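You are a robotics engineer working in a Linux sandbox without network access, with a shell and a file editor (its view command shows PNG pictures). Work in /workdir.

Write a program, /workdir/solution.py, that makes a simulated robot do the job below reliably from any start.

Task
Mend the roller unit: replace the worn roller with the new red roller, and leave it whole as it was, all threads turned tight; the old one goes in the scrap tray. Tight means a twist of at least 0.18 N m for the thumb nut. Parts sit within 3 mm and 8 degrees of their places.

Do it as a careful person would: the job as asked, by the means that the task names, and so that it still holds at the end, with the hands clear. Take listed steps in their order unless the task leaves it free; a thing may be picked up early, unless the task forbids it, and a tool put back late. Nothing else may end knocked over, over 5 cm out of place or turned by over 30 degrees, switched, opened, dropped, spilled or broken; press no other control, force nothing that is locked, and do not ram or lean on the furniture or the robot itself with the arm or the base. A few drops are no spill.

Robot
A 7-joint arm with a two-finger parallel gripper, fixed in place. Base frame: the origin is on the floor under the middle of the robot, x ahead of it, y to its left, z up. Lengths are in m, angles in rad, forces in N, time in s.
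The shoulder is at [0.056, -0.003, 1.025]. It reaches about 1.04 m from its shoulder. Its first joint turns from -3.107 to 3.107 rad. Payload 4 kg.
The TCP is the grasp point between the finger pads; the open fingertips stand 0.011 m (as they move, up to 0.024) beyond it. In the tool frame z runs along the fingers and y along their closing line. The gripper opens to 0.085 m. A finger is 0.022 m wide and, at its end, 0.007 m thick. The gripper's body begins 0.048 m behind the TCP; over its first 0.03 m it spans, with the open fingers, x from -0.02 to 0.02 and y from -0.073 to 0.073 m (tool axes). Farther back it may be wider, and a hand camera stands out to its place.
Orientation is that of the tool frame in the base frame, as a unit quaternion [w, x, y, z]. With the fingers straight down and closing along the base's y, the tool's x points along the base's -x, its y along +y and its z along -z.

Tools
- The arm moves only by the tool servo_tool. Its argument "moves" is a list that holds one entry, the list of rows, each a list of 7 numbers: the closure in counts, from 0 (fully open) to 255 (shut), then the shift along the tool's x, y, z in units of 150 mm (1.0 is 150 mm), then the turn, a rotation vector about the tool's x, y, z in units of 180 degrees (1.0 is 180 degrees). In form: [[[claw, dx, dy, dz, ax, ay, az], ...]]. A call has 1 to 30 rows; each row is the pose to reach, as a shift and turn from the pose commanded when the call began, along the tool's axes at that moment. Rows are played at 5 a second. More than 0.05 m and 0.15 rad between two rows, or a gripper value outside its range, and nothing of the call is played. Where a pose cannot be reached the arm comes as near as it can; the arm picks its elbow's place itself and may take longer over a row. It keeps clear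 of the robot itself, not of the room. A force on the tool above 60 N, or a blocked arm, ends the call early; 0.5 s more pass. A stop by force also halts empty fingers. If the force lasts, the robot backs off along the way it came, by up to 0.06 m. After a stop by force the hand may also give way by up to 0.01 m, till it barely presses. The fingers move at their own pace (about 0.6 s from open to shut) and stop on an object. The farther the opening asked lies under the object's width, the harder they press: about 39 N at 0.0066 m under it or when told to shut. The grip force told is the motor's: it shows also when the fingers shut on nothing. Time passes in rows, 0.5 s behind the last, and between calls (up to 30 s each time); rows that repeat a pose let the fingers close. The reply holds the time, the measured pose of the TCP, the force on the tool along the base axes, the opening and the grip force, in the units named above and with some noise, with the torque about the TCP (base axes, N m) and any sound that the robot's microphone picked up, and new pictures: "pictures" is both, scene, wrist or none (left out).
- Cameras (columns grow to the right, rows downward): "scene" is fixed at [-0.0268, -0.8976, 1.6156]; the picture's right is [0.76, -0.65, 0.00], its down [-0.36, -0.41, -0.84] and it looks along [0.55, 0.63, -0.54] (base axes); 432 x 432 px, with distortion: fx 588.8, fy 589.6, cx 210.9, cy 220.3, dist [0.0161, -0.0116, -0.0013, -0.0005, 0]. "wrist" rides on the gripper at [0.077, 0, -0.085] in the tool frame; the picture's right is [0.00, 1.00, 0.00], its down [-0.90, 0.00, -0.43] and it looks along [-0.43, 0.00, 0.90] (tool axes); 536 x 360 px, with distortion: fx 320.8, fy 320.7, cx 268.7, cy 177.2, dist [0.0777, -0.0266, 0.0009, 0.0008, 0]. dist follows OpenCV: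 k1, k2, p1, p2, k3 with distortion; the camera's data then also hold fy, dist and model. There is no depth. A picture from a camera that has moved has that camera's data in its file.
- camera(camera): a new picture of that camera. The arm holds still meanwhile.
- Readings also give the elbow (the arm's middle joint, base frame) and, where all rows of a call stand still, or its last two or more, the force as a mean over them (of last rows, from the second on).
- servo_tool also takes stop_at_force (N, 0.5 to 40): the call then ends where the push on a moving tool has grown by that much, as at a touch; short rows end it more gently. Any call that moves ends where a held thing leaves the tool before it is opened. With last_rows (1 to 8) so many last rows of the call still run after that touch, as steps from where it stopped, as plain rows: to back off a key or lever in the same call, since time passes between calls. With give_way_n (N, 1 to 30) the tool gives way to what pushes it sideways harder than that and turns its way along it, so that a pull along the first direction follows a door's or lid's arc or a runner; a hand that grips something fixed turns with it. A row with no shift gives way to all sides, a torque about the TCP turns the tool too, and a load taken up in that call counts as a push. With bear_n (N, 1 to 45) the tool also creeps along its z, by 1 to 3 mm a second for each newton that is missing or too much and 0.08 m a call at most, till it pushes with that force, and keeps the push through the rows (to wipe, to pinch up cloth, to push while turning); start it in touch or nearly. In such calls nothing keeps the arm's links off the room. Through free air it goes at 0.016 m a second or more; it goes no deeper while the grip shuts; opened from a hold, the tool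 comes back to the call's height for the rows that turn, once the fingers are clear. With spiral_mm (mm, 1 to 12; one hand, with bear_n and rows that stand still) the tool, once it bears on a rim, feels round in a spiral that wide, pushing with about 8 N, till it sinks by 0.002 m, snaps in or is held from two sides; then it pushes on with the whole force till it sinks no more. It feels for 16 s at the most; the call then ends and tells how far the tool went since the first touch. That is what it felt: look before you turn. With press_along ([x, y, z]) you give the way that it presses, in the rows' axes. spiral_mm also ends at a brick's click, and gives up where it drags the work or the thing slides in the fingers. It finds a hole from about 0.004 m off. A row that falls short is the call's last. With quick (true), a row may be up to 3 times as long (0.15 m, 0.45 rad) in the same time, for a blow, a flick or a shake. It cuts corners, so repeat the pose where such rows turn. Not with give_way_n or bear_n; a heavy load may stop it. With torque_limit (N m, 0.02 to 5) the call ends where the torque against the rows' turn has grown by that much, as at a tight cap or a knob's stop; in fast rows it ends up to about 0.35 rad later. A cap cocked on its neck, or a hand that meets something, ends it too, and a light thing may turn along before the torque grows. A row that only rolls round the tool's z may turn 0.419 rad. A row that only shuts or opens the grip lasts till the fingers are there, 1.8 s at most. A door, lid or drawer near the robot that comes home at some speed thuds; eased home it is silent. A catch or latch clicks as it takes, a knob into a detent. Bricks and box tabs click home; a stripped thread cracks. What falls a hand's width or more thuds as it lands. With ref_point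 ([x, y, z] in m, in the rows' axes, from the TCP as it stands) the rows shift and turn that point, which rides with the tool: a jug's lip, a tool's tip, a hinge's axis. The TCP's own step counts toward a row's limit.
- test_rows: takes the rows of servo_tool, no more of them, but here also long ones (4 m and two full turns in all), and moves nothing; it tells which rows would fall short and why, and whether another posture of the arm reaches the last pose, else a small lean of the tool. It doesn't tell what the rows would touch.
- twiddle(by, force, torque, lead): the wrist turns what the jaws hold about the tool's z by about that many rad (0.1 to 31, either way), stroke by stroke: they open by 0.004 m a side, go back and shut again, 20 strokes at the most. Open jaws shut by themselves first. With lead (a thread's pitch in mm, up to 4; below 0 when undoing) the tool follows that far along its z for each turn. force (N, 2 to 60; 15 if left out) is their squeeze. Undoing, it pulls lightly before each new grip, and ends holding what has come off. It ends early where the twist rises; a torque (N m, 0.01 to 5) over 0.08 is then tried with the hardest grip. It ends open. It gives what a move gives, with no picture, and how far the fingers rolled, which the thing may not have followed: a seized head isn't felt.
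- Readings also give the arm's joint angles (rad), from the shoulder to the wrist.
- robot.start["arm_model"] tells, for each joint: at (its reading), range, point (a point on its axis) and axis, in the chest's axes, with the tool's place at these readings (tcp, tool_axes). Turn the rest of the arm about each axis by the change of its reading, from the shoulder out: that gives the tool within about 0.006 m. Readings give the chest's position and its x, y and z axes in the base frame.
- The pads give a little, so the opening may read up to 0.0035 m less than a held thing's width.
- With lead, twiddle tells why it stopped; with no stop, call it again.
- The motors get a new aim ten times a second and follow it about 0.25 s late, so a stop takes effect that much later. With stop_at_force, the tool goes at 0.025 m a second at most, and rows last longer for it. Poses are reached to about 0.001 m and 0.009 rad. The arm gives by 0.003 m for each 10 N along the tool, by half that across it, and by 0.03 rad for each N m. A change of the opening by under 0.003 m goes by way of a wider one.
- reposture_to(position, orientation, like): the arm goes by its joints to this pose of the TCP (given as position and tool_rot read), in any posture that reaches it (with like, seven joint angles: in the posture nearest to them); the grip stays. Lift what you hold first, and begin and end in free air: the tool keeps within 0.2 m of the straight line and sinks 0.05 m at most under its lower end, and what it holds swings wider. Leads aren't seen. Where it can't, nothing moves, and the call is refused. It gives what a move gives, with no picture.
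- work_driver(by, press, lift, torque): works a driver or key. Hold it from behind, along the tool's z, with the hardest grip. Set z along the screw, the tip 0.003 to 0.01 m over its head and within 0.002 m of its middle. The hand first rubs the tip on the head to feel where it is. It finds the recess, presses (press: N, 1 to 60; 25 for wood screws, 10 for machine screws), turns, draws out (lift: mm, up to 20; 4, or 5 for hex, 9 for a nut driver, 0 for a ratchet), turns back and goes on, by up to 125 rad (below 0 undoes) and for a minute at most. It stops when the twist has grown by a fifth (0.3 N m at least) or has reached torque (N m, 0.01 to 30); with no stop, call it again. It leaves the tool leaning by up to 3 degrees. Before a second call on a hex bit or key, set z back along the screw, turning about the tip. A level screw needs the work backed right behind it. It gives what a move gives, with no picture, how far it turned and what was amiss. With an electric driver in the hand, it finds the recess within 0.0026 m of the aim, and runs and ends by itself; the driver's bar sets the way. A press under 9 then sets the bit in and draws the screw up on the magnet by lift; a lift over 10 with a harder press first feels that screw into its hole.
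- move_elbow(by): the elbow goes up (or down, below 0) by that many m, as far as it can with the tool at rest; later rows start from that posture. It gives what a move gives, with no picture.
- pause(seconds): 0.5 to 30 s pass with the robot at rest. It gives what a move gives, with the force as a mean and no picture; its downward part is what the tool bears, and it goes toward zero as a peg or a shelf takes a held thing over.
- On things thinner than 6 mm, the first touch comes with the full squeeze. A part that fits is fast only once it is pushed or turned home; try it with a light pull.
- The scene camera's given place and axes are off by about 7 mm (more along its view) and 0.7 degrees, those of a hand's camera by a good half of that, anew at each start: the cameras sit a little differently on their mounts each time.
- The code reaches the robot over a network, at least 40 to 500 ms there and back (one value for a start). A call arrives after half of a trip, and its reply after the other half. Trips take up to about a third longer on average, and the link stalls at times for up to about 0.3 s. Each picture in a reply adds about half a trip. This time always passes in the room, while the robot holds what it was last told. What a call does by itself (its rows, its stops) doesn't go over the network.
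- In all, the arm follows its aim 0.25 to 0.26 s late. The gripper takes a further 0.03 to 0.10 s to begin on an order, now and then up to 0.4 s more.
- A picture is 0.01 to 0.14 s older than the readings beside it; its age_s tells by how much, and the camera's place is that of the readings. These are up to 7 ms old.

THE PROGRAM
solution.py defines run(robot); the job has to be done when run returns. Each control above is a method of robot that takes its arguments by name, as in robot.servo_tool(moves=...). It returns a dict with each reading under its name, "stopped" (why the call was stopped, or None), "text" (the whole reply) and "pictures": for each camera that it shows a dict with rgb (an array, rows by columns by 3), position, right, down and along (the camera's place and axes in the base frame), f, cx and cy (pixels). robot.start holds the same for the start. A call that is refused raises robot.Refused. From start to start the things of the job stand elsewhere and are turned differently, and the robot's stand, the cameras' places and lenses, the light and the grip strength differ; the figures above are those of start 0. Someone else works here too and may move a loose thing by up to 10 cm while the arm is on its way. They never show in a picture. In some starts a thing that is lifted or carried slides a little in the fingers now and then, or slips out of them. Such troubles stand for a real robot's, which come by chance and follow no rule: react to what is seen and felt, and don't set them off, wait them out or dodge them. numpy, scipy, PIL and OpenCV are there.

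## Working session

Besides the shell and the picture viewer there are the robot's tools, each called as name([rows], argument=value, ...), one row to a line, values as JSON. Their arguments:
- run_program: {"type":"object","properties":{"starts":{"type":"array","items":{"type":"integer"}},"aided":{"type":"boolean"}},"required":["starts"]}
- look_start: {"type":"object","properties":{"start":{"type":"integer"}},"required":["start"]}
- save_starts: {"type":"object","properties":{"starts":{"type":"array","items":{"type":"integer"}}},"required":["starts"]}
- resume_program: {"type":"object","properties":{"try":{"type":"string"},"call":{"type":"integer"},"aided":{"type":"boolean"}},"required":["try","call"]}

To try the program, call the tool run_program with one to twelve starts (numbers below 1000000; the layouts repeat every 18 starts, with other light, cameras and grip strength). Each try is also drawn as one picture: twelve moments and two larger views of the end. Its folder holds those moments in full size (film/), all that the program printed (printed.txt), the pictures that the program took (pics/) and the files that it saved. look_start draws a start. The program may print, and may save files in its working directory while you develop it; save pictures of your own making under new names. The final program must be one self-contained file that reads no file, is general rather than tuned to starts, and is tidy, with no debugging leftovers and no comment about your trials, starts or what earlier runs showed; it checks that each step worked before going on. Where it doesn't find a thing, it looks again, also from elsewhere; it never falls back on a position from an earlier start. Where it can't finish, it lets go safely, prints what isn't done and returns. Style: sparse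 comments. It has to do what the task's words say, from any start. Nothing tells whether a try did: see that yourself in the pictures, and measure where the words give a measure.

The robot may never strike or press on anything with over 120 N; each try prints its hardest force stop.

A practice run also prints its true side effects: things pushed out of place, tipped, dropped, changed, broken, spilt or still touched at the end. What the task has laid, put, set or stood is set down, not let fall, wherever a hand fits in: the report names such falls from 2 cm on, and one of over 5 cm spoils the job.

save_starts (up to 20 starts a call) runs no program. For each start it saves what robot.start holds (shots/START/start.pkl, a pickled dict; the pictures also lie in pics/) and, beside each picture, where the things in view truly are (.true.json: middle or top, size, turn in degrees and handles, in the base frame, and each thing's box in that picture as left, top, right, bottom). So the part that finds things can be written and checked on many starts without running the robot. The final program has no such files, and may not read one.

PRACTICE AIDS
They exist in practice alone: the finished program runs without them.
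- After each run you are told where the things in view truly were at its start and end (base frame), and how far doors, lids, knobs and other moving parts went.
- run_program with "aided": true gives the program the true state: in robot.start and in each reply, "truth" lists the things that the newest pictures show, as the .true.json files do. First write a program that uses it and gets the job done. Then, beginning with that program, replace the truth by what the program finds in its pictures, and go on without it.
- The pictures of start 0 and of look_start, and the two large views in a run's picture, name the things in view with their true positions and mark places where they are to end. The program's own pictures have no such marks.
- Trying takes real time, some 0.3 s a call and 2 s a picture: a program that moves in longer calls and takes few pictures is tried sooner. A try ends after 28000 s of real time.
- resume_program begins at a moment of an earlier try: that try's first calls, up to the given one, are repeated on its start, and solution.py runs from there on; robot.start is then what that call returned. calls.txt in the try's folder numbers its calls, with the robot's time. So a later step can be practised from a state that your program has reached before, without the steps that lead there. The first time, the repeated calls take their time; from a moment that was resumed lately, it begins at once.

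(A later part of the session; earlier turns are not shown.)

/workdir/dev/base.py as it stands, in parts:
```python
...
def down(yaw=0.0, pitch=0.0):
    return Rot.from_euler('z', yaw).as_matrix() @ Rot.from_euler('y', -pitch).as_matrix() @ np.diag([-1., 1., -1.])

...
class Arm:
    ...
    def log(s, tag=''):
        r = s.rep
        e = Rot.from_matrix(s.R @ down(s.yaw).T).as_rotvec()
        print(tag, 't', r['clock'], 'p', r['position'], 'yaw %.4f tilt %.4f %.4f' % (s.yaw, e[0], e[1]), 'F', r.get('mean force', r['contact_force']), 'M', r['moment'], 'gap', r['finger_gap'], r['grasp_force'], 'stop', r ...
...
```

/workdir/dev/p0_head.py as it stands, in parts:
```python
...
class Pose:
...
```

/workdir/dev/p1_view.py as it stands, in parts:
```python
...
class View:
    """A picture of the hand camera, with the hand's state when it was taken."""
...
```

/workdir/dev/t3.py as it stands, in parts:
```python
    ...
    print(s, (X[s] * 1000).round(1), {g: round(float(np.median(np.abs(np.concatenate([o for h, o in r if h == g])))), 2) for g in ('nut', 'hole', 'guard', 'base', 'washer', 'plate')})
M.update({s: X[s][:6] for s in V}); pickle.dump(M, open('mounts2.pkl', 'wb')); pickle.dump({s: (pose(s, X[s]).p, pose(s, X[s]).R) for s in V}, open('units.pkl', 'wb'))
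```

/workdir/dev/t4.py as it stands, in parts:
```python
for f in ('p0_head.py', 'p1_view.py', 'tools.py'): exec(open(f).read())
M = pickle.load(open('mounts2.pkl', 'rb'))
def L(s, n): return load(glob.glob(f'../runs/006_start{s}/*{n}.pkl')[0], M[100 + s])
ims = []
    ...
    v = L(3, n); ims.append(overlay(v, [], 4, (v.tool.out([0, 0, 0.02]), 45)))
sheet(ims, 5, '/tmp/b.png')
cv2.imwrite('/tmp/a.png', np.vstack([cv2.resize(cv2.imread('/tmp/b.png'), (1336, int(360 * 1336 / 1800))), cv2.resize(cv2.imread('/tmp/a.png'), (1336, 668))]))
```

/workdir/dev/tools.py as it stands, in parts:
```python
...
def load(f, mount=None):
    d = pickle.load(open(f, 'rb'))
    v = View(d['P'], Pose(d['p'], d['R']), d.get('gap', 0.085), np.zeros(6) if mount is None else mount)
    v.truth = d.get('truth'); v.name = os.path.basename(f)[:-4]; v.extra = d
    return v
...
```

View /tmp/a.png

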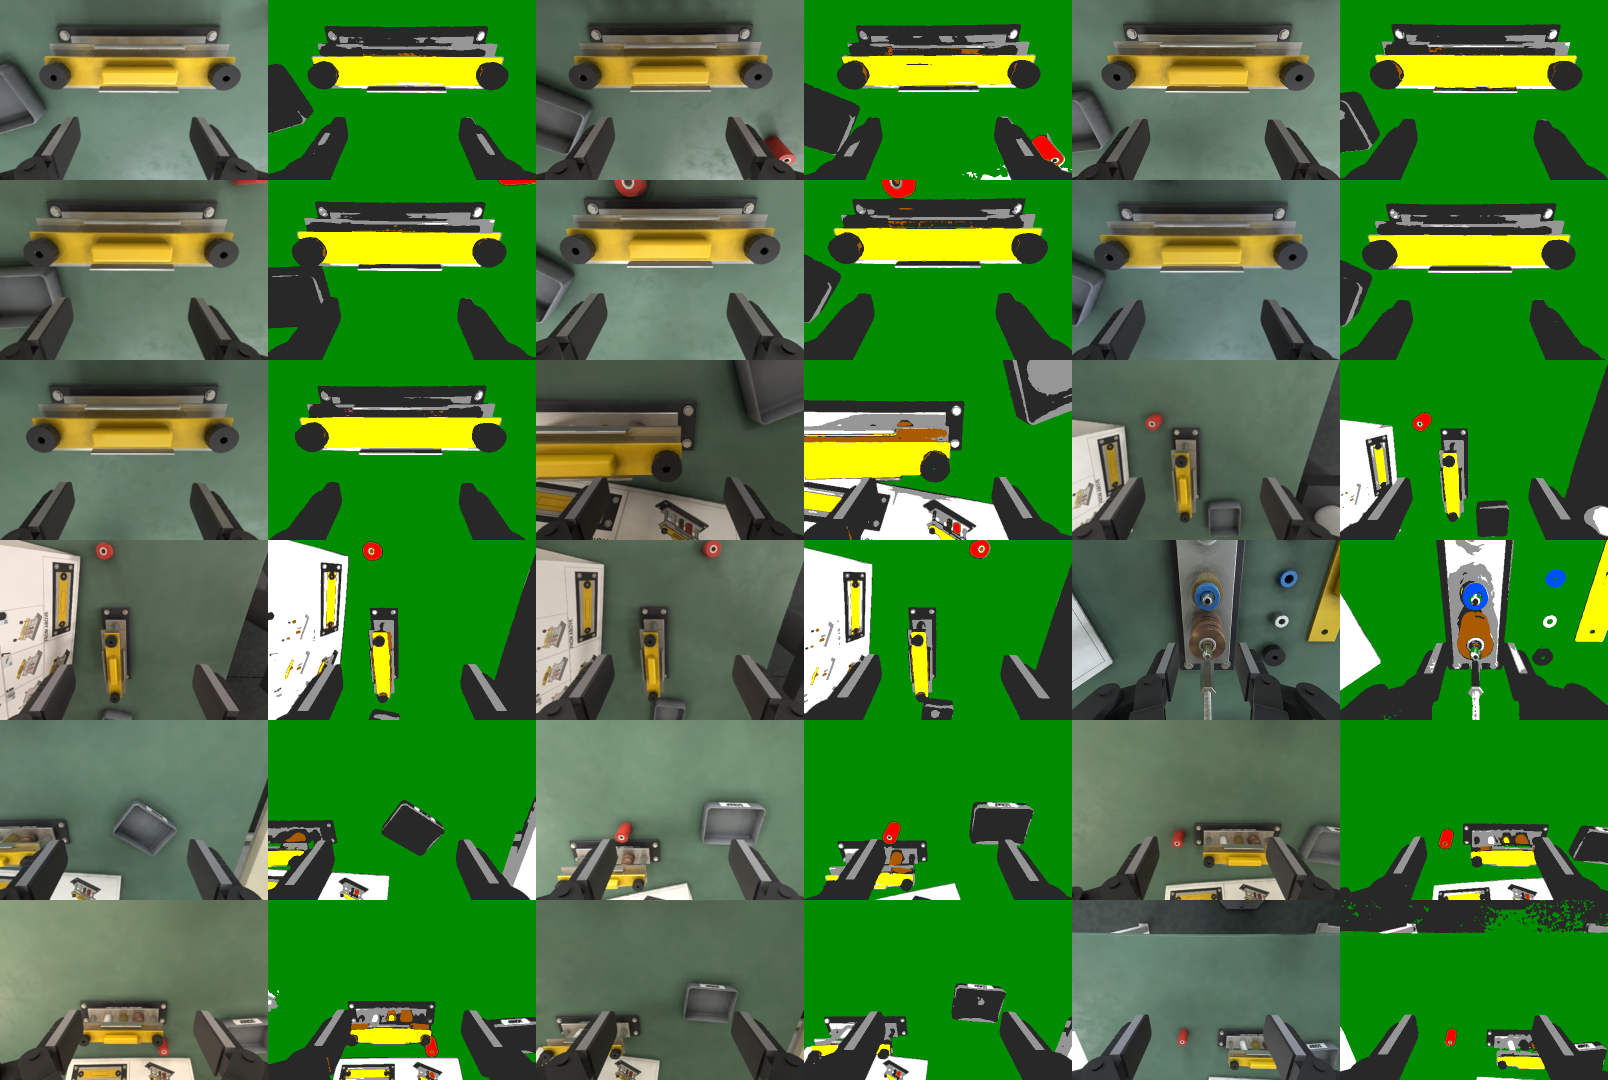

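```bash
cd /workdir/dev; cat > t6.py <<'EOF'
for f in ('p0_head.py', 'p1_view.py', 'tools.py'): exec(open(f).read())
V = []
for s in range(18):
    S = pickle.load(open(f'../shots/{s}/start.pkl', 'rb')); V.append((s, View(S['pictures']['wrist'], Pose(np.zeros(3), np.eye(3)), 0.085, np.zeros(6))))
for n in ('004_cal', '006_cal', '013_held_sleeveA', '017_held_plate', '021_held_worn', '026_over_red', '011_held_guard'): V.append((n, load(f'../runs/006_start3/{n}.pkl')))
for s, v in V:
    L = np.log(cv2.GaussianBlur(v.rgb, (0, 0), 1.0) + 6)
    def ch(m): 
        if m.sum() < 20: return '       -        '
        p = L[m]; return '%5.2f %5.2f %4.2f' % (np.median(p[:, 0] - p[:, 1]), np.median(p[:, 2] - p[:, 1]), np.median(p[:, 1]))
    f = np.zeros(L.shape[:2], bool); f[325:358, 50:110] = f[325:358, 426:486] = True
    print('%-16s' % s, 'finger', ch(f), '| bench', ch(v.colour['bench'] > 0), '| yel', ch(v.colour['yellow'] > 0), '| red', ch(v.colour['red'] > 0), 'grain %.1f' % v.grain)
EOF
python t6.py
```

```text
0                finger -0.01  0.04 4.26 | bench -0.22 -0.14 4.91 | yel        -         | red  1.05 -0.12 4.23 grain 1.2
1                finger  0.02  0.01 4.23 | bench -0.20 -0.16 4.89 | yel        -         | red  1.02 -0.15 4.26 grain 0.9
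2                finger  0.01  0.00 3.89 | bench -0.21 -0.15 4.81 | yel  0.20 -1.36 5.13 | red  0.98 -0.14 4.07 grain 1.0
3                finger -0.05  0.05 3.93 | bench -0.27 -0.14 4.62 | yel  0.16 -1.20 4.86 | red  1.00 -0.11 4.06 grain 0.9
4                finger -0.01 -0.04 3.83 | bench -0.23 -0.16 4.89 | yel  0.19 -1.34 5.11 | red  0.73 -0.05 4.10 grain 0.9
5                finger  0.01 -0.02 3.73 | bench -0.21 -0.18 4.62 | yel  0.21 -1.36 4.86 | red  0.97 -0.16 3.93 grain 0.9
6                finger  0.01 -0.02 4.15 | bench -0.20 -0.20 5.00 | yel  0.18 -1.14 5.29 | red  1.02 -0.18 4.35 grain 0.8
7                finger  0.06 -0.01 4.16 | bench -0.15 -0.18 4.75 | yel  0.26 -1.27 5.06 | red  1.09 -0.16 4.20 grain 0.9
8                finger  0.03 -0.05 3.89 | bench -0.17 -0.20 4.70 | yel  0.24 -1.40 5.03 | red  0.77 -0.12 3.85 grain 1.1
9                finger  0.01 -0.07 3.98 | bench -0.18 -0.23 4.77 | yel  0.22 -1.45 5.07 | red  1.03 -0.23 4.01 grain 0.9
10               finger  0.01 -0.04 3.92 | bench -0.21 -0.16 4.85 | yel  0.20 -1.43 5.14 | red  0.74 -0.06 4.17 grain 0.9
11               finger -0.03  0.08 3.87 | bench -0.25 -0.08 4.80 | yel  0.17 -1.20 5.04 | red  0.81 -0.07 4.11 grain 0.9
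12               finger  0.07 -0.08 4.07 | bench -0.14 -0.24 4.92 | yel  0.26 -1.43 5.12 | red  0.93 -0.24 4.12 grain 0.9
13               finger  0.02 -0.07 3.95 | bench -0.20 -0.23 4.71 | yel  0.21 -1.12 4.91 | red  0.71 -0.12 3.94 grain 0.9
14               finger  0.00 -0.01 3.91 | bench -0.22 -0.17 4.76 | yel  0.19 -1.39 5.14 | red        -         grain 0.9
15               finger -0.04  0.04 4.06 | bench -0.25 -0.14 4.82 | yel  0.16 -1.33 5.18 | red  1.01 -0.12 4.14 grain 1.0
16               finger -0.06  0.02 3.83 | bench -0.27 -0.15 4.67 | yel  0.15 -1.25 4.93 | red  0.65 -0.12 4.26 grain 0.9
17               finger  0.04 -0.04 3.98 | bench -0.18 -0.19 4.67 | yel  0.24 -1.34 5.00 | red  1.01 -0.18 3.91 grain 0.9
004_cal          finger -0.05 -0.00 3.95 | bench -0.25 -0.13 4.68 | yel  0.16 -1.47 4.99 | red  0.77 -0.02 3.82 grain 1.0
006_cal          finger -0.04 -0.02 3.90 | bench -0.23 -0.11 4.75 | yel  0.16 -1.13 5.05 | red  1.01 -0.16 3.52 grain 1.1
013_held_sleeveA finger -0.03 -0.01 3.84 | bench -0.25 -0.13 4.55 | yel  0.12 -0.89 5.10 | red        -         grain 1.0
017_held_plate   finger -0.04 -0.01 3.32 | bench -0.25 -0.13 4.55 | yel  0.12 -1.07 5.14 | red        -         grain 1.1
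021_held_worn    finger -0.04 -0.01 3.86 | bench -0.25 -0.13 4.55 | yel  0.13 -0.98 5.04 | red  0.73 -0.00 4.08 grain 1.2
026_over_red     finger -0.04 -0.01 3.85 | bench -0.25 -0.13 4.58 | yel  0.14 -1.02 5.06 | red  1.01 -0.13 3.80 grain 1.2
011_held_guard   finger -0.04 -0.01 3.97 | bench -0.25 -0.13 4.63 | yel  0.14 -1.35 5.10 | red  0.73 -0.01 3.82 grain 1.0
```

```bash
cd /workdir/dev; mkdir -p src; cat > src/0_head.py <<'EOF'
"""Replace the worn roller of the roller unit.

The unit is stripped onto the bench and built up again in the leaflet's order.
Parts are found by fitting their outlines to pictures of the hand camera, whose
mounting error is measured on the unit itself.
"""
from dataclasses import dataclass, replace
from itertools import product
from typing import Callable

import cv2
import numpy as np
from scipy.optimize import least_squares
from scipy.spatial.transform import Rotation

PI = np.pi
UP = np.array([0.0, 0.0, 1.0])


class Trouble(Exception):
    """The job cannot go on."""


class Mishap(Trouble):
    """A step went wrong and may be tried again."""


# ---------------------------------------------------------------- geometry

def vec(*values):
    return np.array(values, float)


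def norm(v):
    return np.linalg.norm(v, axis=-1)


def turn(rotvec):
    return cv2.Rodrigues(np.asarray(rotvec, float))[0]


def spin(angle):
    return turn(UP * angle)


def rotvec_of(matrix):
    return Rotation.from_matrix(matrix).as_rotvec()


def wrap(angle, period=2 * PI):
    return (angle + period / 2) % period - period / 2


def lattice(radius, step):
    """Level offsets within a radius, the nearest first."""
    ticks = step * np.arange(-int(radius / step), int(radius / step) + 1)
    points = np.stack(np.meshgrid(ticks, ticks, [0.0]), -1).reshape(-1, 3)
    points = points[norm(points) <= radius]
    return points[np.argsort(norm(points), kind="stable")]


@dataclass
class Pose:
    p: np.ndarray
    R: np.ndarray

    def out(self, local):
        return np.asarray(local) @ self.R.T + self.p

    def into(self, world):
        return (np.asarray(world) - self.p) @ self.R

    def __mul__(self, other):
        return Pose(self.out(other.p), self.R @ other.R)

    def inverse(self):
        return Pose(-self.p @ self.R, self.R.T)

    def shifted(self, shift):
        return Pose(self.p + shift, self.R)

    @property
    def heading(self):
        return float(np.arctan2(self.R[1, 0], self.R[0, 0]))


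class Box:
    def __init__(self, frame, low, high):
        low, high = vec(*low), vec(*high)
        self.pose, self.half = Pose(frame.out((low + high) / 2), frame.R), np.abs(high - low) / 2
        self.top = self.pose.p[2] + np.abs(frame.R[2]) @ self.half

    def distance(self, points):
        d = np.abs(self.pose.into(points)) - self.half
        return norm(np.maximum(d, 0)) + np.minimum(d.max(-1), 0)

    def plan_distance(self, points):
        return self.distance(points + (self.pose.p[2] - points[..., 2:]) * UP)

    def hides(self, eye, points):
        a = self.pose.into(eye)
        d = self.pose.into(points) - a + 1e-12
        t0, t1 = (-self.half - a) / d, (self.half - a) / d
        enter, leave = np.minimum(t0, t1).max(-1), np.maximum(t0, t1).min(-1)
        return (enter < leave) & (leave > 0) & (enter < 1 - 0.002 / norm(d))

    def points(self, step):
        ticks = [np.linspace(-h, h, 2 + int(2 * h / step)) for h in self.half]
        return self.pose.out(np.stack(np.meshgrid(*ticks), -1).reshape(-1, 3))


def block(half_x, half_y, height, x=0.0, y=0.0):
    return (x - half_x, y - half_y, 0.0), (x + half_x, y + half_y, height)


# ---------------------------------------------------------------- the hand

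WIDEST = 0.0855
ORIGIN = Pose(np.zeros(3), np.eye(3))


def tool_axes(yaw, pitch=0.0):
    """Fingers down. At yaw 0 they close along y; pitch lifts the camera's side."""
    return spin(yaw) @ turn([0, pitch, 0]) @ np.diag([-1.0, 1.0, -1.0])


def yaw_of(axes):
    return float(np.arctan2(-axes[0, 1], axes[1, 1]))


def fingertip(gap):
    """How far the fingertips stand beyond the TCP."""
    return float(np.interp(gap, [0, 0.016, 0.032, 0.045, 0.057, 0.07, 0.085],
                           [0.024, 0.0242, 0.0233, 0.0218, 0.0198, 0.0165, 0.011]))


def hand_points(gap):
    """Points that fill the fingers, gripper, wrist and camera, in the tool frame."""
    h, tip = gap / 2, fingertip(gap)
    # z, inner y, outer y, half thickness
    sections = np.array([(-0.25, 0, 0.047, 0.047), (-0.1, 0, 0.066, 0.04),
                         (-0.063, 0, 0.064 + h / 5, 0.038), (-0.048, 0, 0.05 + h / 1.8, 0.02),
                         (tip - 0.047, h, h + 0.031, 0.02), (tip - 0.037, h, h + 0.017, 0.011),
                         (tip - 0.008, h, h + 0.012, 0.011), (tip, h, h + 0.0075, 0.011)])
    points = [Box(ORIGIN, (0.04, -0.045, -0.11), (0.1, 0.045, -0.07)).points(0.02)]
    for z in np.r_[-0.25:-0.1:0.03, sections[1:, 0], tip - vec(0.004, 0.015, 0.025, 0.054)]:
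        inner, outer, thick = (np.interp(z, sections[:, 0], column) for column in sections.T[1:])
        y = np.linspace(inner, outer, 5)
        points.append(np.stack(np.meshgrid(np.linspace(-thick, thick, 5), np.r_[y, -y], z), -1).reshape(-1, 3))
    return np.vstack(points)


EOF
cat > src/1_view.py <<'EOF'
# ---------------------------------------------------------------- pictures

def sample(image, uv):
    flat = np.ascontiguousarray(uv, np.float32).reshape(-1, 2)
    padded = np.zeros((len(flat) // 4096 + 1) * 8192, np.float32).reshape(-1, 2)
    padded[:len(flat)] = flat
    values = cv2.remap(image, padded.reshape(-1, 4096, 2), None, cv2.INTER_LINEAR)
    return values.reshape(len(padded), -1)[:len(flat)].reshape(uv.shape[:-1] + image.shape[2:])


class View:
    """A picture of the hand camera, with the hand's state when it was taken."""

    def __init__(self, picture, tool, gap, mount):
        rgb = picture["rgb"].astype(np.float32)
        self.focal = vec(picture["f"], picture.get("fy", picture["f"]))
        self.centre = vec(picture["cx"], picture["cy"])
        self.dist = vec(*picture.get("dist", np.zeros(5)))
        u, _, vt = np.linalg.svd(np.array([picture[k] for k in ("right", "down", "along")], float).T)
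        self.given = Pose(vec(*picture["position"]), u @ vt)
        self.correct(mount)
        tone = cv2.GaussianBlur(np.sqrt(rgb + 4) * 16, (0, 0), 0.7)
        self.gx = cv2.Scharr(tone, cv2.CV_32F, 1, 0) / 32
        self.gy = cv2.Scharr(tone, cv2.CV_32F, 0, 1) / 32
        xx, yy, xy = (self.gx ** 2).mean(2), (self.gy ** 2).mean(2), (self.gx * self.gy).mean(2)
        self.grain = max(0.8, 3 * float(np.sqrt(np.percentile(xx + yy, 35))))
        self.slant = np.dstack([xx - yy, 2 * xy]) / (xx + yy + self.grain ** 2)[..., None]
        fingers = self.finger_mask(rgb.shape[:2], tool, gap)
        self.open = np.pad(1 - fingers[3:-3, 3:-3], 3).astype(np.float32)
        self.colour = self.classify(rgb, fingers > 0)

    def finger_mask(self, shape, tool, gap):
        mask, half, tip = np.zeros(shape, np.uint8), gap / 2, fingertip(gap)
        links = ((0.0115, 0.008, 0.0), (0.009, 0.016, 0.006), (0.016, 0.03, 0.04), (0.02, 0.045, 0.055))
        for side, (thick, outer, back) in product((-1, 1), links):
            link = Box(tool, (-thick, side * half, -0.06), (thick, side * (half + outer), tip - back))
            cv2.fillConvexPoly(mask, cv2.convexHull(self.project(link.points(0.01)).round().astype(np.int32)), 1)
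        return mask

    def classify(self, rgb, fingers):
        tone = np.log(cv2.GaussianBlur(rgb, (0, 0), 1.0) + 6)
        # The fingers are a neutral grey: they give the white balance.
        tone -= np.median(tone[fingers] - tone[fingers][:, 1:2], axis=0)
        r, g, b = tone.transpose(2, 0, 1)
        green = (g - r > 0.07) & (g - b > 0.04) & (g - (r + b) / 2 > 0.08)
        level = np.median(g[green] if green.any() else g)
        masks = {"bench": green & (g > level - 0.75),
                 "yellow": (g - b > 0.6) & (r - g > 0) & (r - g < 0.45) & (r > level - 0.35),
                 "red": (r - g > 0.65) & (g - b < 0.33),
                 "blue": (b - r > 0.45) & (b - g > 0.15),
                 "brown": (r - g > 0.2) & (r - g < 0.65) & (g - b > 0.12) & (g - b < 0.55)}
        masks["grey"] = ~(masks["bench"] | masks["yellow"] | masks["red"] | masks["blue"])
        masks["black"] = masks["grey"] & (g < level - 0.1)
        return {name: mask * self.open for name, mask in masks.items()}

    def correct(self, mount):
        self.cam = self.given * Pose(mount[:3], turn(mount[3:]))

    def project(self, points):
        c = self.cam.into(points)
        depth = np.maximum(c[..., 2], 1e-3)
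        x, y = np.clip(c[..., 0] / depth, -1.3, 1.3), np.clip(c[..., 1] / depth, -1.0, 1.0)
        k1, k2, p1, p2, k3 = self.dist
        r2 = x * x + y * y
        k = 1 + r2 * (k1 + r2 * (k2 + r2 * k3))
        return np.stack([x * k + 2 * p1 * x * y + p2 * (r2 + 2 * x * x),
                         y * k + p1 * (r2 + 2 * y * y) + 2 * p2 * x * y], -1) * self.focal + self.centre

    def sees(self, points, blockers=()):
        seen = sample(self.open, self.project(points)) > 0.9
        for blocker in blockers:
            seen &= ~blocker.hides(self.cam.p, points)
        return seen

    def share(self, colour, points):
        """How much of the points (last axis but one) has the colour; little if few are in view."""
        uv = self.project(points)
        seen = np.maximum(sample(self.open, uv).mean(-1), 0.5)
        return sample(self.colour[colour], uv).mean(-1) / seen

    def normals(self, points, tangents):
        uv = self.project(points)
        t = self.project(points + tangents * 1e-4) - uv
        t /= norm(t)[..., None] + 1e-12
        return uv, np.stack([-t[..., 1], t[..., 0]], -1)

    def agreement(self, uv, n):
        """Per point, near 1 where the picture has an edge with this normal."""
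        s = sample(self.slant, uv)
        return s[..., 0] * (n[..., 0] ** 2 - n[..., 1] ** 2) + s[..., 1] * 2 * n[..., 0] * n[..., 1]

    def find_edges(self, uv, n, reach):
        """The nearest clear edge across each outline point: pixel, normal, weight."""
        steps = np.arange(-reach - 0.5, reach + 0.6, 0.25)
        grid = uv[:, None] + steps[None, :, None] * n[:, None]
        gx, gy, nx, ny = sample(self.gx, grid), sample(self.gy, grid), n[:, None, 0:1], n[:, None, 1:2]
        across = ((gx * nx + gy * ny) ** 2).mean(-1)
        along = ((gy * nx - gx * ny) ** 2).mean(-1)
        strength = np.sqrt(across)
        inner = strength[:, 1:-1]
        peak = (inner >= strength[:, :-2]) & (inner > strength[:, 2:]) & (across > 3 * along)[:, 1:-1]
        clear = inner / (inner + 2 * self.grain)
        merit = peak * (inner > 0.7 * self.grain) * clear * np.exp(-0.5 * (steps[1:-1] / reach) ** 2)
        row, best = np.arange(len(uv)), merit.argmax(1) + 1
        a, b, c = (strength[row, best + k] for k in (-1, 0, 1))
        shift = steps[best] + 0.25 * np.clip((a - c) / (2 * (a - 2 * b + c) - 1e-9), -0.5, 0.5)
        return uv + shift[:, None] * n, n, (merit.max(1) > 0) * clear[row, best - 1]

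    def trace(self, outline, pose, blockers=()):
        """The outline's visible points in the part's frame, with their pixels and normals."""
        edges = outline(pose.into(self.cam.p))
        edges = edges[self.sees(pose.out(edges[:, :3]), blockers)]
        return edges[:, :3], *self.normals(pose.out(edges[:, :3]), edges[:, 3:] @ pose.R.T)

    def support(self, outline, pose, blockers=()):
        points, uv, n = self.trace(outline, pose, blockers)
        return float(self.agreement(uv, n).sum()) / max(len(points), 50)

    def align(self, outline, pose, shifts, turns=(0.0,), blockers=()):
        """The best support among these shifts and turns about the vertical, and its pose."""
        best = (0.0, pose)
        for angle in turns:
            turned = Pose(pose.p, spin(angle) @ pose.R)
            points, _, n = self.trace(outline, turned, blockers)
            if len(points) >= 30:
                some = np.linspace(0, len(points) - 1, min(len(points), 120)).astype(int)
                scores = self.agreement(self.project(turned.out(points[some]) + shifts[:, None]), n[some]).mean(1)
                if scores.max() > best[0]:
                    best = (float(scores.max()), turned.shifted(shifts[scores.argmax()]))
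        return best


def fit(views, outline, pose, freedom, axes=np.eye(3), blockers=(), reaches=(3, 2, 1.5), mount=None):
    """Move a pose onto the pictures' edges, along and about the axes as far as freedom allows.

    A correction of the camera's mount, if given, is refined in place along with it."""
    spread = np.r_[freedom, [0.004] * 3 + [0.01] * 3 if mount is not None else []]

    def moved(x):
        d = x * spread
        if mount is not None:
            mount[:] = d[6:]
            for view in views:
                view.correct(mount)
        return Pose(pose.p + axes @ d[:3], turn(axes @ d[3:6]) @ pose.R)

    def misfit(x, found, scale):
        now, errors = moved(x), [x]
        for view, points, pixels, normals, weight in found:
            off = ((view.project(now.out(points)) - pixels) * normals).sum(1) / scale
            errors.append(weight * np.sign(off) * np.sqrt(np.log1p(off ** 2)))
        return np.concatenate(errors)

    x = np.r_[np.zeros(6), mount / spread[6:] if mount is not None else []]
    for reach in reaches:
        now = moved(x)
        traces = [(view, *view.trace(outline, now, blockers)) for view in views]
        found = [(view, points, *view.find_edges(uv, n, reach)) for view, points, uv, n in traces if len(points)]
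        x = least_squares(misfit, x, args=(found, reach / 4), max_nfev=20).x
    return moved(x)


EOF
cat > src/2_parts.py <<'EOF'
# ---------------------------------------------------------------- the parts
# An outline gives the edges that an eye sees, as rows of point and tangent. It is
# in the part's frame: origin in the middle of the foot, x along the length.

def circle(radius, z, x=0.0, y=0.0):
    a = np.linspace(0, 2 * PI, max(12, int(2 * PI * radius / 0.0012)), endpoint=False)
    c, s = np.cos(a), np.sin(a)
    return np.c_[x + radius * c, y + radius * s, z + 0 * a, -s, c, 0 * a]


def line(a, b, step=0.003):
    a, b = vec(*a), vec(*b)
    n = max(2, int(norm(b - a) / step))
    return np.c_[a + np.outer((np.arange(n) + 0.5) / n, b - a), np.tile((b - a) / norm(b - a), (n, 1))]


def slab(half_x, half_y, low, high, eye):
    """The lower edge of a side that faces the eye, else the upper."""
    edges = []
    for sign in (-1, 1):
        z = low if sign * eye[1] > half_y else high
        edges.append(line((-half_x, sign * half_y, z), (half_x, sign * half_y, z)))
        z = low if sign * eye[0] > half_x else high
        edges.append(line((sign * half_x, -half_y, z), (sign * half_x, half_y, z), 0.0015))
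    return np.vstack(edges)


def tube(radius, rings, low, high, eye):
    edges = []
    for z, facing in ((high, eye[2] > high), (low, eye[2] < low)):
        rim = circle(radius, z)
        edges += [rim, *(circle(r, z) for r in rings)] if facing else [rim[rim[:, :2] @ eye[:2] > radius ** 2]]
    distance = norm(eye[:2])
    if distance > 1.5 * radius:
        for side in (-1, 1):
            a = np.arctan2(eye[1], eye[0]) + side * np.arccos(radius / distance)
            x, y = radius * np.cos(a), radius * np.sin(a)
            edges.append(line((x, y, low), (x, y, high), 0.0018))
    return np.vstack(edges)


def nut_outline(eye):
    if eye[2] > 0:
        return tube(0.0135, [0.0033], 0.005, 0.017, eye)
    return np.vstack([tube(0.0135, [], 0.005, 0.017, eye), circle(0.0088, 0), circle(0.0033, 0)])


def sleeve_outline(eye):
    return tube(0.008, [0.0037], 0, 0.014, eye)


def collar_outline(eye):
    return tube(0.009, [0.0046], 0, 0.009, eye)


def roller_outline(eye):
    return tube(0.0158, [0.0075, 0.0046], 0, 0.05, eye)


def guard_outline(eye):
    handle = [line((x, -0.005, 0.0195), (x, 0.005, 0.0195), 0.001) for x in (-0.037, 0.037) if x * (eye[0] - x) < 0]
    return np.vstack([slab(0.102, 0.017, 0, 0.004, eye), *handle, *(circle(0.0036, 0.004, x) for x in STUDS)])


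def plate_outline(eye):
    flange = slab(0.102, 0.028, 0, 0.005, eye)
    lips = [line((-0.05, y, 0.0165), (0.05, y, 0.0165)) for y in (-0.028, 0.028)]
    holes = [circle(0.0046, 0.005, x) for x in SHAFTS] + [circle(0.0036, 0.005, x) for x in STUDS]
    return np.vstack([flange[np.abs(flange[:, 0]) > 0.06], *lips, *holes])


def tray_outline(eye):
    rim = slab(0.07, 0.055, 0.038, 0.038, eye)
    return rim[(np.abs(rim[:, 0]) < 0.06) | (np.abs(rim[:, 1]) < 0.045)]


def unit_outline(eye):
    """The whole unit: guard, tops of the nuts, and the washers of the base."""
    guard = slab(0.102, 0.017, 0.105, 0.109, eye)
    nuts = [circle(r, 0.126, x) for r, x in product((0.0135, 0.0032), STUDS)]
    washers = np.vstack([circle(0.0077, 0.007, x, y) for x, y in product((-0.118, 0.118), (-0.026, 0.026))])
    tower = Box(ORIGIN, *block(0.105, 0.031, 0.126))
    return np.vstack([guard[np.abs(guard[:, 0]) < 0.068], *nuts, washers[~tower.hides(eye, washers[:, :3])]])


@dataclass(eq=False)
class Part:
    name: str
    colour: str
    outline: Callable
    size: tuple             # half length, half width, height
    middle: float           # height of the middle of its bulk
    width: float = 0.0      # where it is gripped
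    tips: float = 0.0       # fingertips above its foot when it is gripped
    seat: float = 0.0       # its foot above the bench when it is fitted
    station: float = 0.0    # its place along the unit
    berth: tuple = ()       # where it best waits, in the unit's frame
    blocks: tuple = ()
    pose: Pose = None
    lost: bool = False

    @property
    def round(self):
        return self.size[0] == self.size[1]

    @property
    def is_nut(self):
        return self.outline is nut_outline

    @property
    def upright(self):
        return self.pose.R[2, 2] > 0.9

    @property
    def lying(self):
        return abs(self.pose.R[2, 2]) < 0.5

    def boxes(self, pose):
        return [Box(pose, *corners) for corners in self.blocks or [block(*self.size)]]

    def points(self, pose):
        return np.vstack([box.points(0.01) for box in self.boxes(pose)])

    def contour(self, margin):
        """Points around the level section through its middle, this far outside of it."""
        x, y = self.size[0] + margin, self.size[1] + margin
        if self.round:
            return circle(x, 0)[::2, :3]
        corners = [(x, y, 0), (-x, y, 0), (-x, -y, 0), (x, -y, 0)]
        return np.vstack([line(corners[k - 1], corners[k], 0.012)[:, :3] for k in range(4)])

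    def rests(self):
        """The ways it can rest: its axes, and the height of its middle."""
        if not self.round:
            return [(np.eye(3), self.middle)]
        sides = np.arange(0, 2 * PI if self.is_nut else PI, PI / 16)
        rests = [(np.eye(3), self.middle)] + [(spin(a) @ turn([PI / 2, 0, 0]), self.size[0]) for a in sides]
        return rests + [(turn([PI, 0, 0]), self.size[2] - self.middle)] * self.is_nut


STUDS, STUD_TOP = (0.088, -0.088), 0.119
SHAFTS, SHAFT_TOP = (0.044, 0.0, -0.044), 0.094
THREAD_PITCH, THREAD_LENGTH = 0.001, 0.0065
BASE = block(0.129, 0.038, 0.007)
FRAME = [BASE, block(0.102, 0.028, 0.026),
         *(block(0.007, 0.007, 0.013, x, y) for x, y in product((-0.118, 0.118), (-0.026, 0.026))),
         *(block(0.006, 0.006, 0.086, x) for x in STUDS), *(block(0.003, 0.003, STUD_TOP, x) for x in STUDS),
         *(block(0.004, 0.004, SHAFT_TOP, x) for x in SHAFTS)]
TRAY_FLOOR = 0.004

NUT = Part("thumb nut", "black", nut_outline, (0.0135, 0.0135, 0.017), 0.011, 0.027, 0.0045, 0.109)
SLEEVE = Part("spacer sleeve", "grey", sleeve_outline, (0.008, 0.008, 0.014), 0.007, 0.016, 0.0025, 0.091)
COLLAR = Part("thrust collar", "blue", collar_outline, (0.009, 0.009, 0.009), 0.0045, 0.018, 0.002, 0.076)
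ROLLER = Part("red roller", "red", roller_outline, (0.016, 0.016, 0.05), 0.025, 0.032, 0.027, 0.026)
GUARD = Part("finger guard", "yellow", guard_outline, (0.102, 0.017, 0.02), 0.003, 0.016, 0.0065, 0.105,
             blocks=(block(0.102, 0.017, 0.004), block(0.038, 0.008, 0.02)))
PLATE = Part("top plate", "grey", plate_outline, (0.102, 0.028, 0.017), 0.004, 0.056, 0.0025, 0.086,
             blocks=(block(0.102, 0.028, 0.005), *(block(0.05, 0.0015, 0.017, 0, y) for y in (-0.0265, 0.0265))))
TRAY = Part("scrap tray", "grey", tray_outline, (0.07, 0.055, 0.038), 0.019,
            blocks=(block(0.067, 0.052, TRAY_FLOOR), *(block(0.002, 0.055, 0.038, x) for x in (-0.068, 0.068)),
                    *(block(0.07, 0.002, 0.038, 0, y) for y in (-0.053, 0.053))))

SLIDING = (0.003, 0.003, 1e-5, 1e-5, 1e-5, 0.1)


def evidence(view, part, pose, blockers=()):
    """Edge support for a part in this pose, less where its colour is missing."""
    inside = part.contour(-0.003) + UP * (part.size[2] if part.round and pose.R[2, 2] > 0.9 else part.middle)
    tint = min(1.0, float(view.share(part.colour, pose.out(inside))) / 0.4)
    return view.support(part.outline, pose, blockers) * tint


def sightings(view, part, places, step, blockers=()):
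    """Poses in which the picture shows a part resting at about one of the places, the likeliest first."""
    inside, outside, guesses = part.contour(-0.7 * min(step, 0.004)), part.contour(step), []
    for height in {height for _, height in part.rests()}:
        middles = places + UP * height
        middles = middles[view.share(part.colour, middles[:, None] + lattice(0.008, 0.004)) > 0.2]
        middles = middles[view.sees(middles, blockers)]
        if part.round:
            middles = middles[view.share(part.colour, middles[:, None] + inside) > 0.3]
            guesses += [(0, middle, axes) for middle in middles for axes, h in part.rests() if h == height]
            continue
        for axes in map(spin, np.arange(0, PI, step / part.size[0])):
            merit = view.share(part.colour, middles[:, None] + inside @ axes.T)
            good = np.flatnonzero(merit > 0.6)
            merit = merit[good] - 0.6 * view.share(part.colour, middles[good, None] + outside @ axes.T)
            guesses += [(m, middles[k], axes) for m, k in zip(merit, good) if m > 0.5]
    if not part.round:
        guesses = sorted(guesses, key=lambda guess: -guess[0])[:24]
    pixel = (view.cam.p[2] - places[0, 2]) / view.focal[0] if guesses else 1.0
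    shifts = lattice(step * (0.72 if part.round else 1.3), 1.5 * pixel)
    turns = (0.0,) if part.round else np.linspace(-0.5, 0.5, 5) * step / part.size[0]
    rough = [view.align(part.outline, Pose(middle - axes[:, 2] * part.middle, axes), shifts, turns)
             for _, middle, axes in guesses]
    found = []
    for score, pose in sorted(rough, key=lambda item: -item[0]):
        if score < 0.25 or len(found) == 8:
            break
        if all(norm(pose.p - other.p) > 0.006 or pose.R[:, 2] @ other.R[:, 2] < 0.7 for _, other in found):
            pose = fit([view], part.outline, pose, SLIDING, blockers=blockers)
            found.append((evidence(view, part, pose, blockers), pose))
    return sorted(found, key=lambda item: -item[0])


EOF
cat > tools.py <<'EOF'
import pickle, glob, os, time
for _f in sorted(glob.glob('/workdir/dev/src/*.py')): exec(compile(open(_f).read(), _f, 'exec'))
def load(f, mount=None):
    d = pickle.load(open(f, 'rb'))
    if mount is None: mount = d.get('mount', np.zeros(6))
    v = View(d['P'], Pose(d['p'], d['R']), d.get('gap', 0.085), mount)
    v.truth = d.get('truth'); v.name = os.path.basename(f)[:-4]; v.extra = d; v.rgb = d['P']['rgb'].astype(np.float32); v.tool = Pose(d['p'], d['R']); v.gap = d.get('gap')
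    return v
def overlay(v, items, sc=3, crop=None, blockers=(), text=''):
    im = cv2.resize(np.clip((v.rgb / 255) ** 0.8 * 255, 0, 255).astype(np.uint8)[:, :, ::-1], None, fx=sc, fy=sc, interpolation=cv2.INTER_CUBIC)
    for outline, pose in items:
        for u in v.trace(outline, pose, blockers)[1]:
            cv2.circle(im, tuple(int(round(t * 4)) for t in (u + 0.5) * sc - 0.5), 4, (255, 0, 255), -1, cv2.LINE_AA, 2)
    if crop is not None:
        u = (v.project(crop[0]) * sc).astype(int); h = int(crop[1] * sc)
        im = cv2.copyMakeBorder(im, 2000, 2000, 2000, 2000, 0)[u[1] + 2000 - h:u[1] + 2000 + h, u[0] + 2000 - h:u[0] + 2000 + h].copy()
    cv2.putText(im, v.name + ' ' + text, (3, 12), 0, 0.4, (0, 255, 255), 1)
    return im
def sheet(ims, cols, out='/tmp/b.png'):
    h = max(i.shape[0] for i in ims); w = max(i.shape[1] for i in ims); rows = -(-len(ims) // cols)
    M = np.zeros((rows * h, cols * w, 3), np.uint8)
    for k, i in enumerate(ims): M[(k // cols) * h:(k // cols) * h + i.shape[0], (k % cols) * w:(k % cols) * w + i.shape[1]] = i
    cv2.imwrite(out, M)
EOF
cat > t7.py <<'EOF'
exec(open('tools.py').read())
M = pickle.load(open('mounts2.pkl', 'rb')); UN = pickle.load(open('units.pkl', 'rb'))
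def L(s, n): return load(glob.glob(f'../runs/006_start{s}/*{n}.pkl')[0], M[100 + s])
U = Pose(*UN[103]); ims = []
K = dict(nut=(NUT, .028), guard=(GUARD, .031), sleeveA=(SLEEVE, .027), sleeveB=(SLEEVE, .027), plate=(PLATE, .022), collar=(COLLAR, .026), worn=(replace(ROLLER, colour='brown'), .052), red=(ROLLER, .052))
print('in hand')
for s in (3, 5, 7, 17):
  for f in sorted(glob.glob(f'../runs/006_start{s}/0[0-5]*_held_*.pkl') + glob.glob(f'../runs/006_start{s}/0[0-5]*_over_*.pkl')):
    v = load(f, M[100 + s]); part, h = K[v.name.split('_')[2]]
    if abs(v.gap - part.width) > 0.002: continue
    exp = v.tool * Pose(vec(0, 0, h), tool_axes(0).T)
    p = fit([v], part.outline, exp, (0.002, 0.001, 0.001, 0.005, 0.05, 0.005), axes=v.tool.R, reaches=(6, 4, 2.5, 1.5))
    g = v.tool.inverse() * p
    print(s, v.name, ((g.p - [0, 0, h]) * 1000).round(1), rotvec_of(g.R @ tool_axes(0)).round(3), 'ev %.2f' % evidence(v, part, p))
    if s == 3: ims.append(overlay(v, [(part.outline, p)], 2 if part.round else 0.75, (p.out([0, 0, part.middle]), 65 if part.round else 173)))
sheet(ims, 6, '/tmp/a.png')
EOF
python t7.py
```

```text
in hand
3 008_held_nut [ 1.3  0.1 -0. ] [-0.001 -0.003 -0.   ] ev 0.75
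3 009_held_nut [-0.   0.3 -0.7] [-0.001 -0.001 -0.   ] ev 0.76
3 011_held_guard [-2.3  1.   1.5] [ 0.     0.01  -0.004] ev 0.93
3 013_held_sleeveA [-1.9  1.   1.2] [ 0.    -0.021  0.   ] ev 0.54
3 015_held_sleeveB [-1.6  1.6  1.4] [ 0.001 -0.013  0.   ] ev 0.58
3 017_held_plate [-1.8  1.4  0.6] [-0.004 -0.004 -0.014] ev 0.72
3 019_held_collar [-2.5  0.8  3. ] [-0.001  0.056  0.   ] ev 0.67
3 021_held_worn [-1.7  1.1  1.3] [-0.003  0.005  0.   ] ev 0.82
3 025_held_red [-2.9 -0.6  1.7] [ 0.011 -0.001 -0.   ] ev 0.79
3 026_over_red [-2.5  0.2  1.6] [ 0.011  0.001 -0.   ] ev 0.87
3 031_held_collar [-2.   1.1  2.7] [-0.001  0.065  0.   ] ev 0.68
3 032_over_collar [-2.1  1.   2.5] [-0.001  0.058  0.   ] ev 0.67
3 037_held_plate [-0.8  1.   0.1] [-0.002 -0.005  0.011] ev 0.77
3 038_over_plate [-0.7  0.8 -0.4] [-0.001 -0.006  0.009] ev 0.74
3 043_held_sleeveA [ 0.4 -1.6  0.5] [ 0.001  0.023 -0.   ] ev 0.03
3 044_over_sleeveA [ 1.6 -1.1  1. ] [-0.001  0.106  0.   ] ev 0.05
3 050_held_sleeveB [2.  0.8 0.6] [-0.001 -0.006 -0.   ] ev 0.41
5 008_held_nut [-1.6 -0.   0.9] [ 0.001 -0.018  0.   ] ev 0.81
5 009_held_nut [0.4 0.1 2.5] [-0.001 -0.009 -0.   ] ev 0.80
5 012_held_guard [-0.5  0.3 -0.9] [ 0.    -0.133 -0.001] ev 0.94
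5 015_held_sleeveA [-2.5  0.5  0.4] [ 0.001 -0.051  0.   ] ev 0.42
5 019_held_plate [-0.6  0.5  0.2] [-0.    -0.054  0.003] ev 0.31
5 022_held_collar [-3.9  0.7  2.2] [ 0.     0.063 -0.   ] ev 0.65
5 024_held_worn [-2.   0.3  1.5] [0.    0.013 0.   ] ev 0.81
5 028_held_red [-0.9  0.6  0.7] [-0.006  0.     0.   ] ev 0.90
5 029_over_red [-1.4  0.6  1.3] [-0.006  0.001  0.   ] ev 0.89
5 034_held_collar [0.5 0.4 0.2] [ 0.     0.043 -0.   ] ev 0.51
5 035_over_collar [-1.7  0.   2.5] [-0.001  0.075  0.   ] ev 0.59
7 008_held_nut [-0.7 -1.2 -0.2] [ 0.   -0.01  0.  ] ev 0.80
7 010_held_nut [-0.5 -1.1  1.6] [ 0.002  0.006 -0.   ] ev 0.73
7 012_held_guard [ 0.6  0.8 -3.1] [ 0.     0.087 -0.004] ev 0.96
7 017_held_sleeveB [0.8 1.1 0.6] [-0.     0.021  0.   ] ev 0.44
7 019_held_plate [ 1.5 -0.6 -0.3] [-0.    -0.043 -0.001] ev 0.13
7 029_held_red [-2.1  1.1  3. ] [-0.003  0.006  0.   ] ev 0.61
7 030_over_red [ 3.3 -0.7 -1.6] [ 0.002  0.048 -0.   ] ev 0.09
17 008_held_nut [-0.3  0.5  1.6] [ 0.    -0.018  0.   ] ev 0.76
17 009_held_nut [0.6 0.7 0.9] [-0.002 -0.016 -0.   ] ev 0.83
17 012_held_guard [ 1.2  0.5 -1. ] [-0.    -0.138  0.   ] ev 0.80
17 015_held_sleeveA [-1.2  1.2  0.5] [ 0.001 -0.021  0.   ] ev 0.48
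17 019_held_plate [0.3 0.8 0.9] [-0.    -0.021  0.001] ev 0.32
17 022_held_collar [-3.2  0.9  3.2] [ 0.001  0.059 -0.   ] ev 0.65
17 024_held_worn [-3.   1.   1.5] [-0.01   0.002  0.   ] ev 0.80
17 028_held_red [-2.   0.5  1.9] [ 0.005  0.007 -0.   ] ev 0.91
17 029_over_red [-1.9  0.8  1.6] [ 0.001 -0.005 -0.   ] ev 0.88
```

View /tmp/a.png

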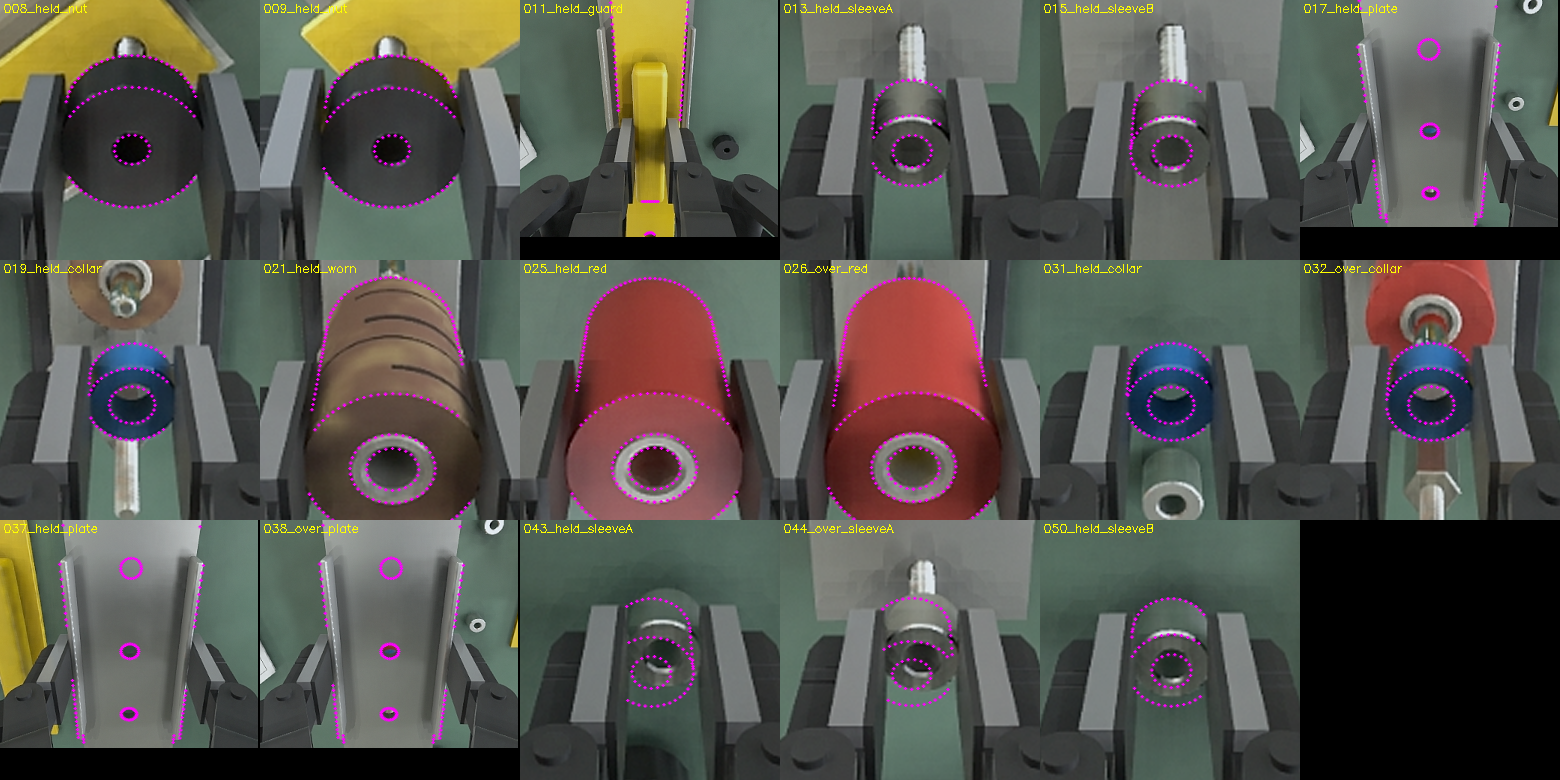

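```bash
cd /workdir/dev; cat > t8.py <<'EOF'
exec(open('tools.py').read())
for s in (3, 7, 17):
  A, B, rows = [], [], []
  for f in sorted(glob.glob(f'../runs/006_start{s}/0[0-3]*.pkl')):
    d = pickle.load(open(f, 'rb')); P = d['P']; T = Pose(d['p'], d['R'])
    R = np.array([P[k] for k in ('right', 'down', 'along')]).T; c = np.array(P['position'])
    rel = T.inverse() * Pose(c, R)
    if s == 3 and f.split('/')[-1][:3] in ('001', '003', '004', '005', '006', '007', '008', '009', '022', '024', '025', '026', '036'): print(os.path.basename(f), 'yaw %.2f' % yaw_of(T.R), (rel.p * 1000).round(2), (rotvec_of(rel.R) * 1000).round(1))
    A.append(np.c_[T.R, np.eye(3)[:, :2]]); B.append(c - T.p)
  x, *_ = np.linalg.lstsq(np.vstack(A), np.concatenate(B), rcond=None); print(s, (x * 1000).round(2), 'rms', (np.vstack(A) @ x - np.concatenate(B)).std() * 1000)
print({k: v for k, v in P.items() if k != 'rgb'}); print(d['rep'])
EOF
python t8.py; cat ../start0/pics/000_wrist.json
```

```text
001_overA.pkl yaw 1.57 [ 76.26   0.72 -84.42] [-349.5 -348.  1541.5]
003_overC.pkl yaw 1.57 [ 76.18   0.29 -84.37] [-349.3 -347.5 1542.6]
004_cal.pkl yaw 1.57 [ 76.16   0.79 -84.32] [-348.8 -348.4 1542.9]
005_cal.pkl yaw 1.58 [ 76.55   0.81 -84.08] [-350.6 -347.3 1543.3]
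006_cal.pkl yaw 3.14 [ 75.97  -0.3  -84.25] [-351.2 -349.5 1541.5]
007_cal.pkl yaw -1.57 [ 77.4   -0.82 -84.4 ] [-347.6 -350.4 1542.1]
008_held_nut.pkl yaw -0.68 [ 78.03   0.17 -84.31] [-347.4 -349.8 1542.1]
009_held_nut.pkl yaw -0.68 [ 77.72   0.1  -84.61] [-349.2 -348.6 1540.4]
022_tray.pkl yaw 1.57 [ 76.2    0.62 -84.7 ] [-348.4 -348.3 1541.2]
024_above_red.pkl yaw -3.14 [ 76.    -0.45 -84.5 ] [-349.3 -350.7 1543.4]
025_held_red.pkl yaw -3.14 [ 76.14  -0.25 -84.39] [-350.  -350.4 1543.7]
026_over_red.pkl yaw 1.58 [ 76.22   0.57 -84.73] [-347.6 -348.8 1541.6]
036_above_plate.pkl yaw 1.59 [ 76.27   1.14 -84.41] [-348.7 -350.1 1543.5]
3 [ 7.682e+01  6.000e-02 -8.442e+01 -7.200e-01  5.600e-01] rms 0.1679769059120266
7 [ 7.686e+01 -7.000e-02 -8.440e+01 -9.800e-01 -8.000e-01] rms 0.22250727184178828
17 [ 76.84  -0.18 -84.43  -0.57   1.06] rms 0.26300088157934753
{'position': array([ 0.6579, -0.1752,  1.0158]), 'right': array([-1.e+00,  3.e-04,  4.e-04]), 'down': array([4.000e-04, 9.016e-01, 4.324e-01]), 'along': array([-1.000e-04,  4.324e-01, -9.016e-01]), 'f': 320.8, 'cx': 268.7, 'cy': 177.2, 'fy': 320.7, 'dist': array([ 0.0777, -0.0266,  0.0009,  0.0008,  0.    ]), 'model': 'radial', 'age_s': 0.078}
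{'stopped': None, 'text': 'taken', 'taken': ''}
{"position": [0.1703, -0.2843, 1.1971], "right": [0.0007, 1.0, 0.0017], "down": [0.9024, -0.0013, 0.4309], "along": [0.4309, 0.0012, -0.9024], "f": 320.8, "cx": 268.7, "cy": 177.2, "fy": 320.7, "dist": [0.0777, -0.0266, 0.0009, 0.0008, 0], "model": "radial", "age_s": 0.05}
```

```bash
cd /workdir/dev; cat > t9.py <<'EOF'
exec(open('tools.py').read())
M = pickle.load(open('mounts2.pkl', 'rb'))
sets = {s: sorted(glob.glob(f'../runs/005_start{s}/cal?.pkl')) for s in (0, 1, 2, 3, 5, 10, 11, 14)}
sets.update({100 + s: sorted(glob.glob(f'../runs/006_start{s}/00?_cal.pkl')) for s in (3, 5, 7, 17)})
for s, fs in sets.items():
    out = []
    for variant in (1, 2):
        V = [load(f) for f in fs]; c = np.r_[[t for t in V[0].truth if t['name'] == 'finger guard'][0]['centre'][:2], 0.74]
        rel = V[0].tool.inverse() * V[0].given; lever = V[0].given.R.T @ (V[0].given.p - V[0].tool.p)
        for v in V: v.given = Pose(v.tool.p + v.given.R @ lever, v.given.R) if variant == 1 else v.tool * rel
        m = M[s].copy(); U = Pose(c, spin(PI / 2))
        p = fit(V, unit_outline, U, (0.01, 0.01, 1e-5, 1e-6, 1e-6, 0.03), mount=m, reaches=(5, 3, 2, 1.5))
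        out += [((p.p - c)[:2] * 1000).round(2), '%.4f' % (p.heading - PI / 2), '%.2f' % np.mean([v.support(unit_outline, p) for v in V]), '|']
    print(s, *out)
EOF
python t9.py
```

```text
0 [-0.1  0.1] -0.0037 0.91 | [-0.13 -0.01] -0.0013 0.91 |
1 [-0.09  0.15] -0.0001 0.92 | [-0.08  0.18] 0.0016 0.92 |
2 [0.12 0.22] 0.0016 0.93 | [0.15 0.22] 0.0016 0.93 |
3 [-0.2   0.12] 0.0021 0.91 | [-0.19  0.1 ] 0.0019 0.92 |
5 [-0.06  0.25] -0.0006 0.91 | [-0.07  0.27] -0.0011 0.91 |
10 [-0.06  0.07] 0.0006 0.93 | [-0.09  0.13] 0.0010 0.93 |
11 [-0.08  0.29] 0.0007 0.92 | [-0.16  0.18] 0.0028 0.92 |
14 [ 0.08 -0.05] 0.0011 0.93 | [-0.04  0.02] 0.0016 0.93 |
103 [-0.02  0.28] -0.0002 0.90 | [0.09 0.33] -0.0013 0.90 |
105 [-0.09  0.15] 0.0002 0.91 | [-0.04  0.08] -0.0001 0.91 |
107 [-0.08 -0.1 ] 0.0006 0.92 | [-0.09 -0.  ] -0.0003 0.91 |
117 [0.03 0.31] -0.0009 0.92 | [0.03 0.33] -0.0009 0.92 |
```

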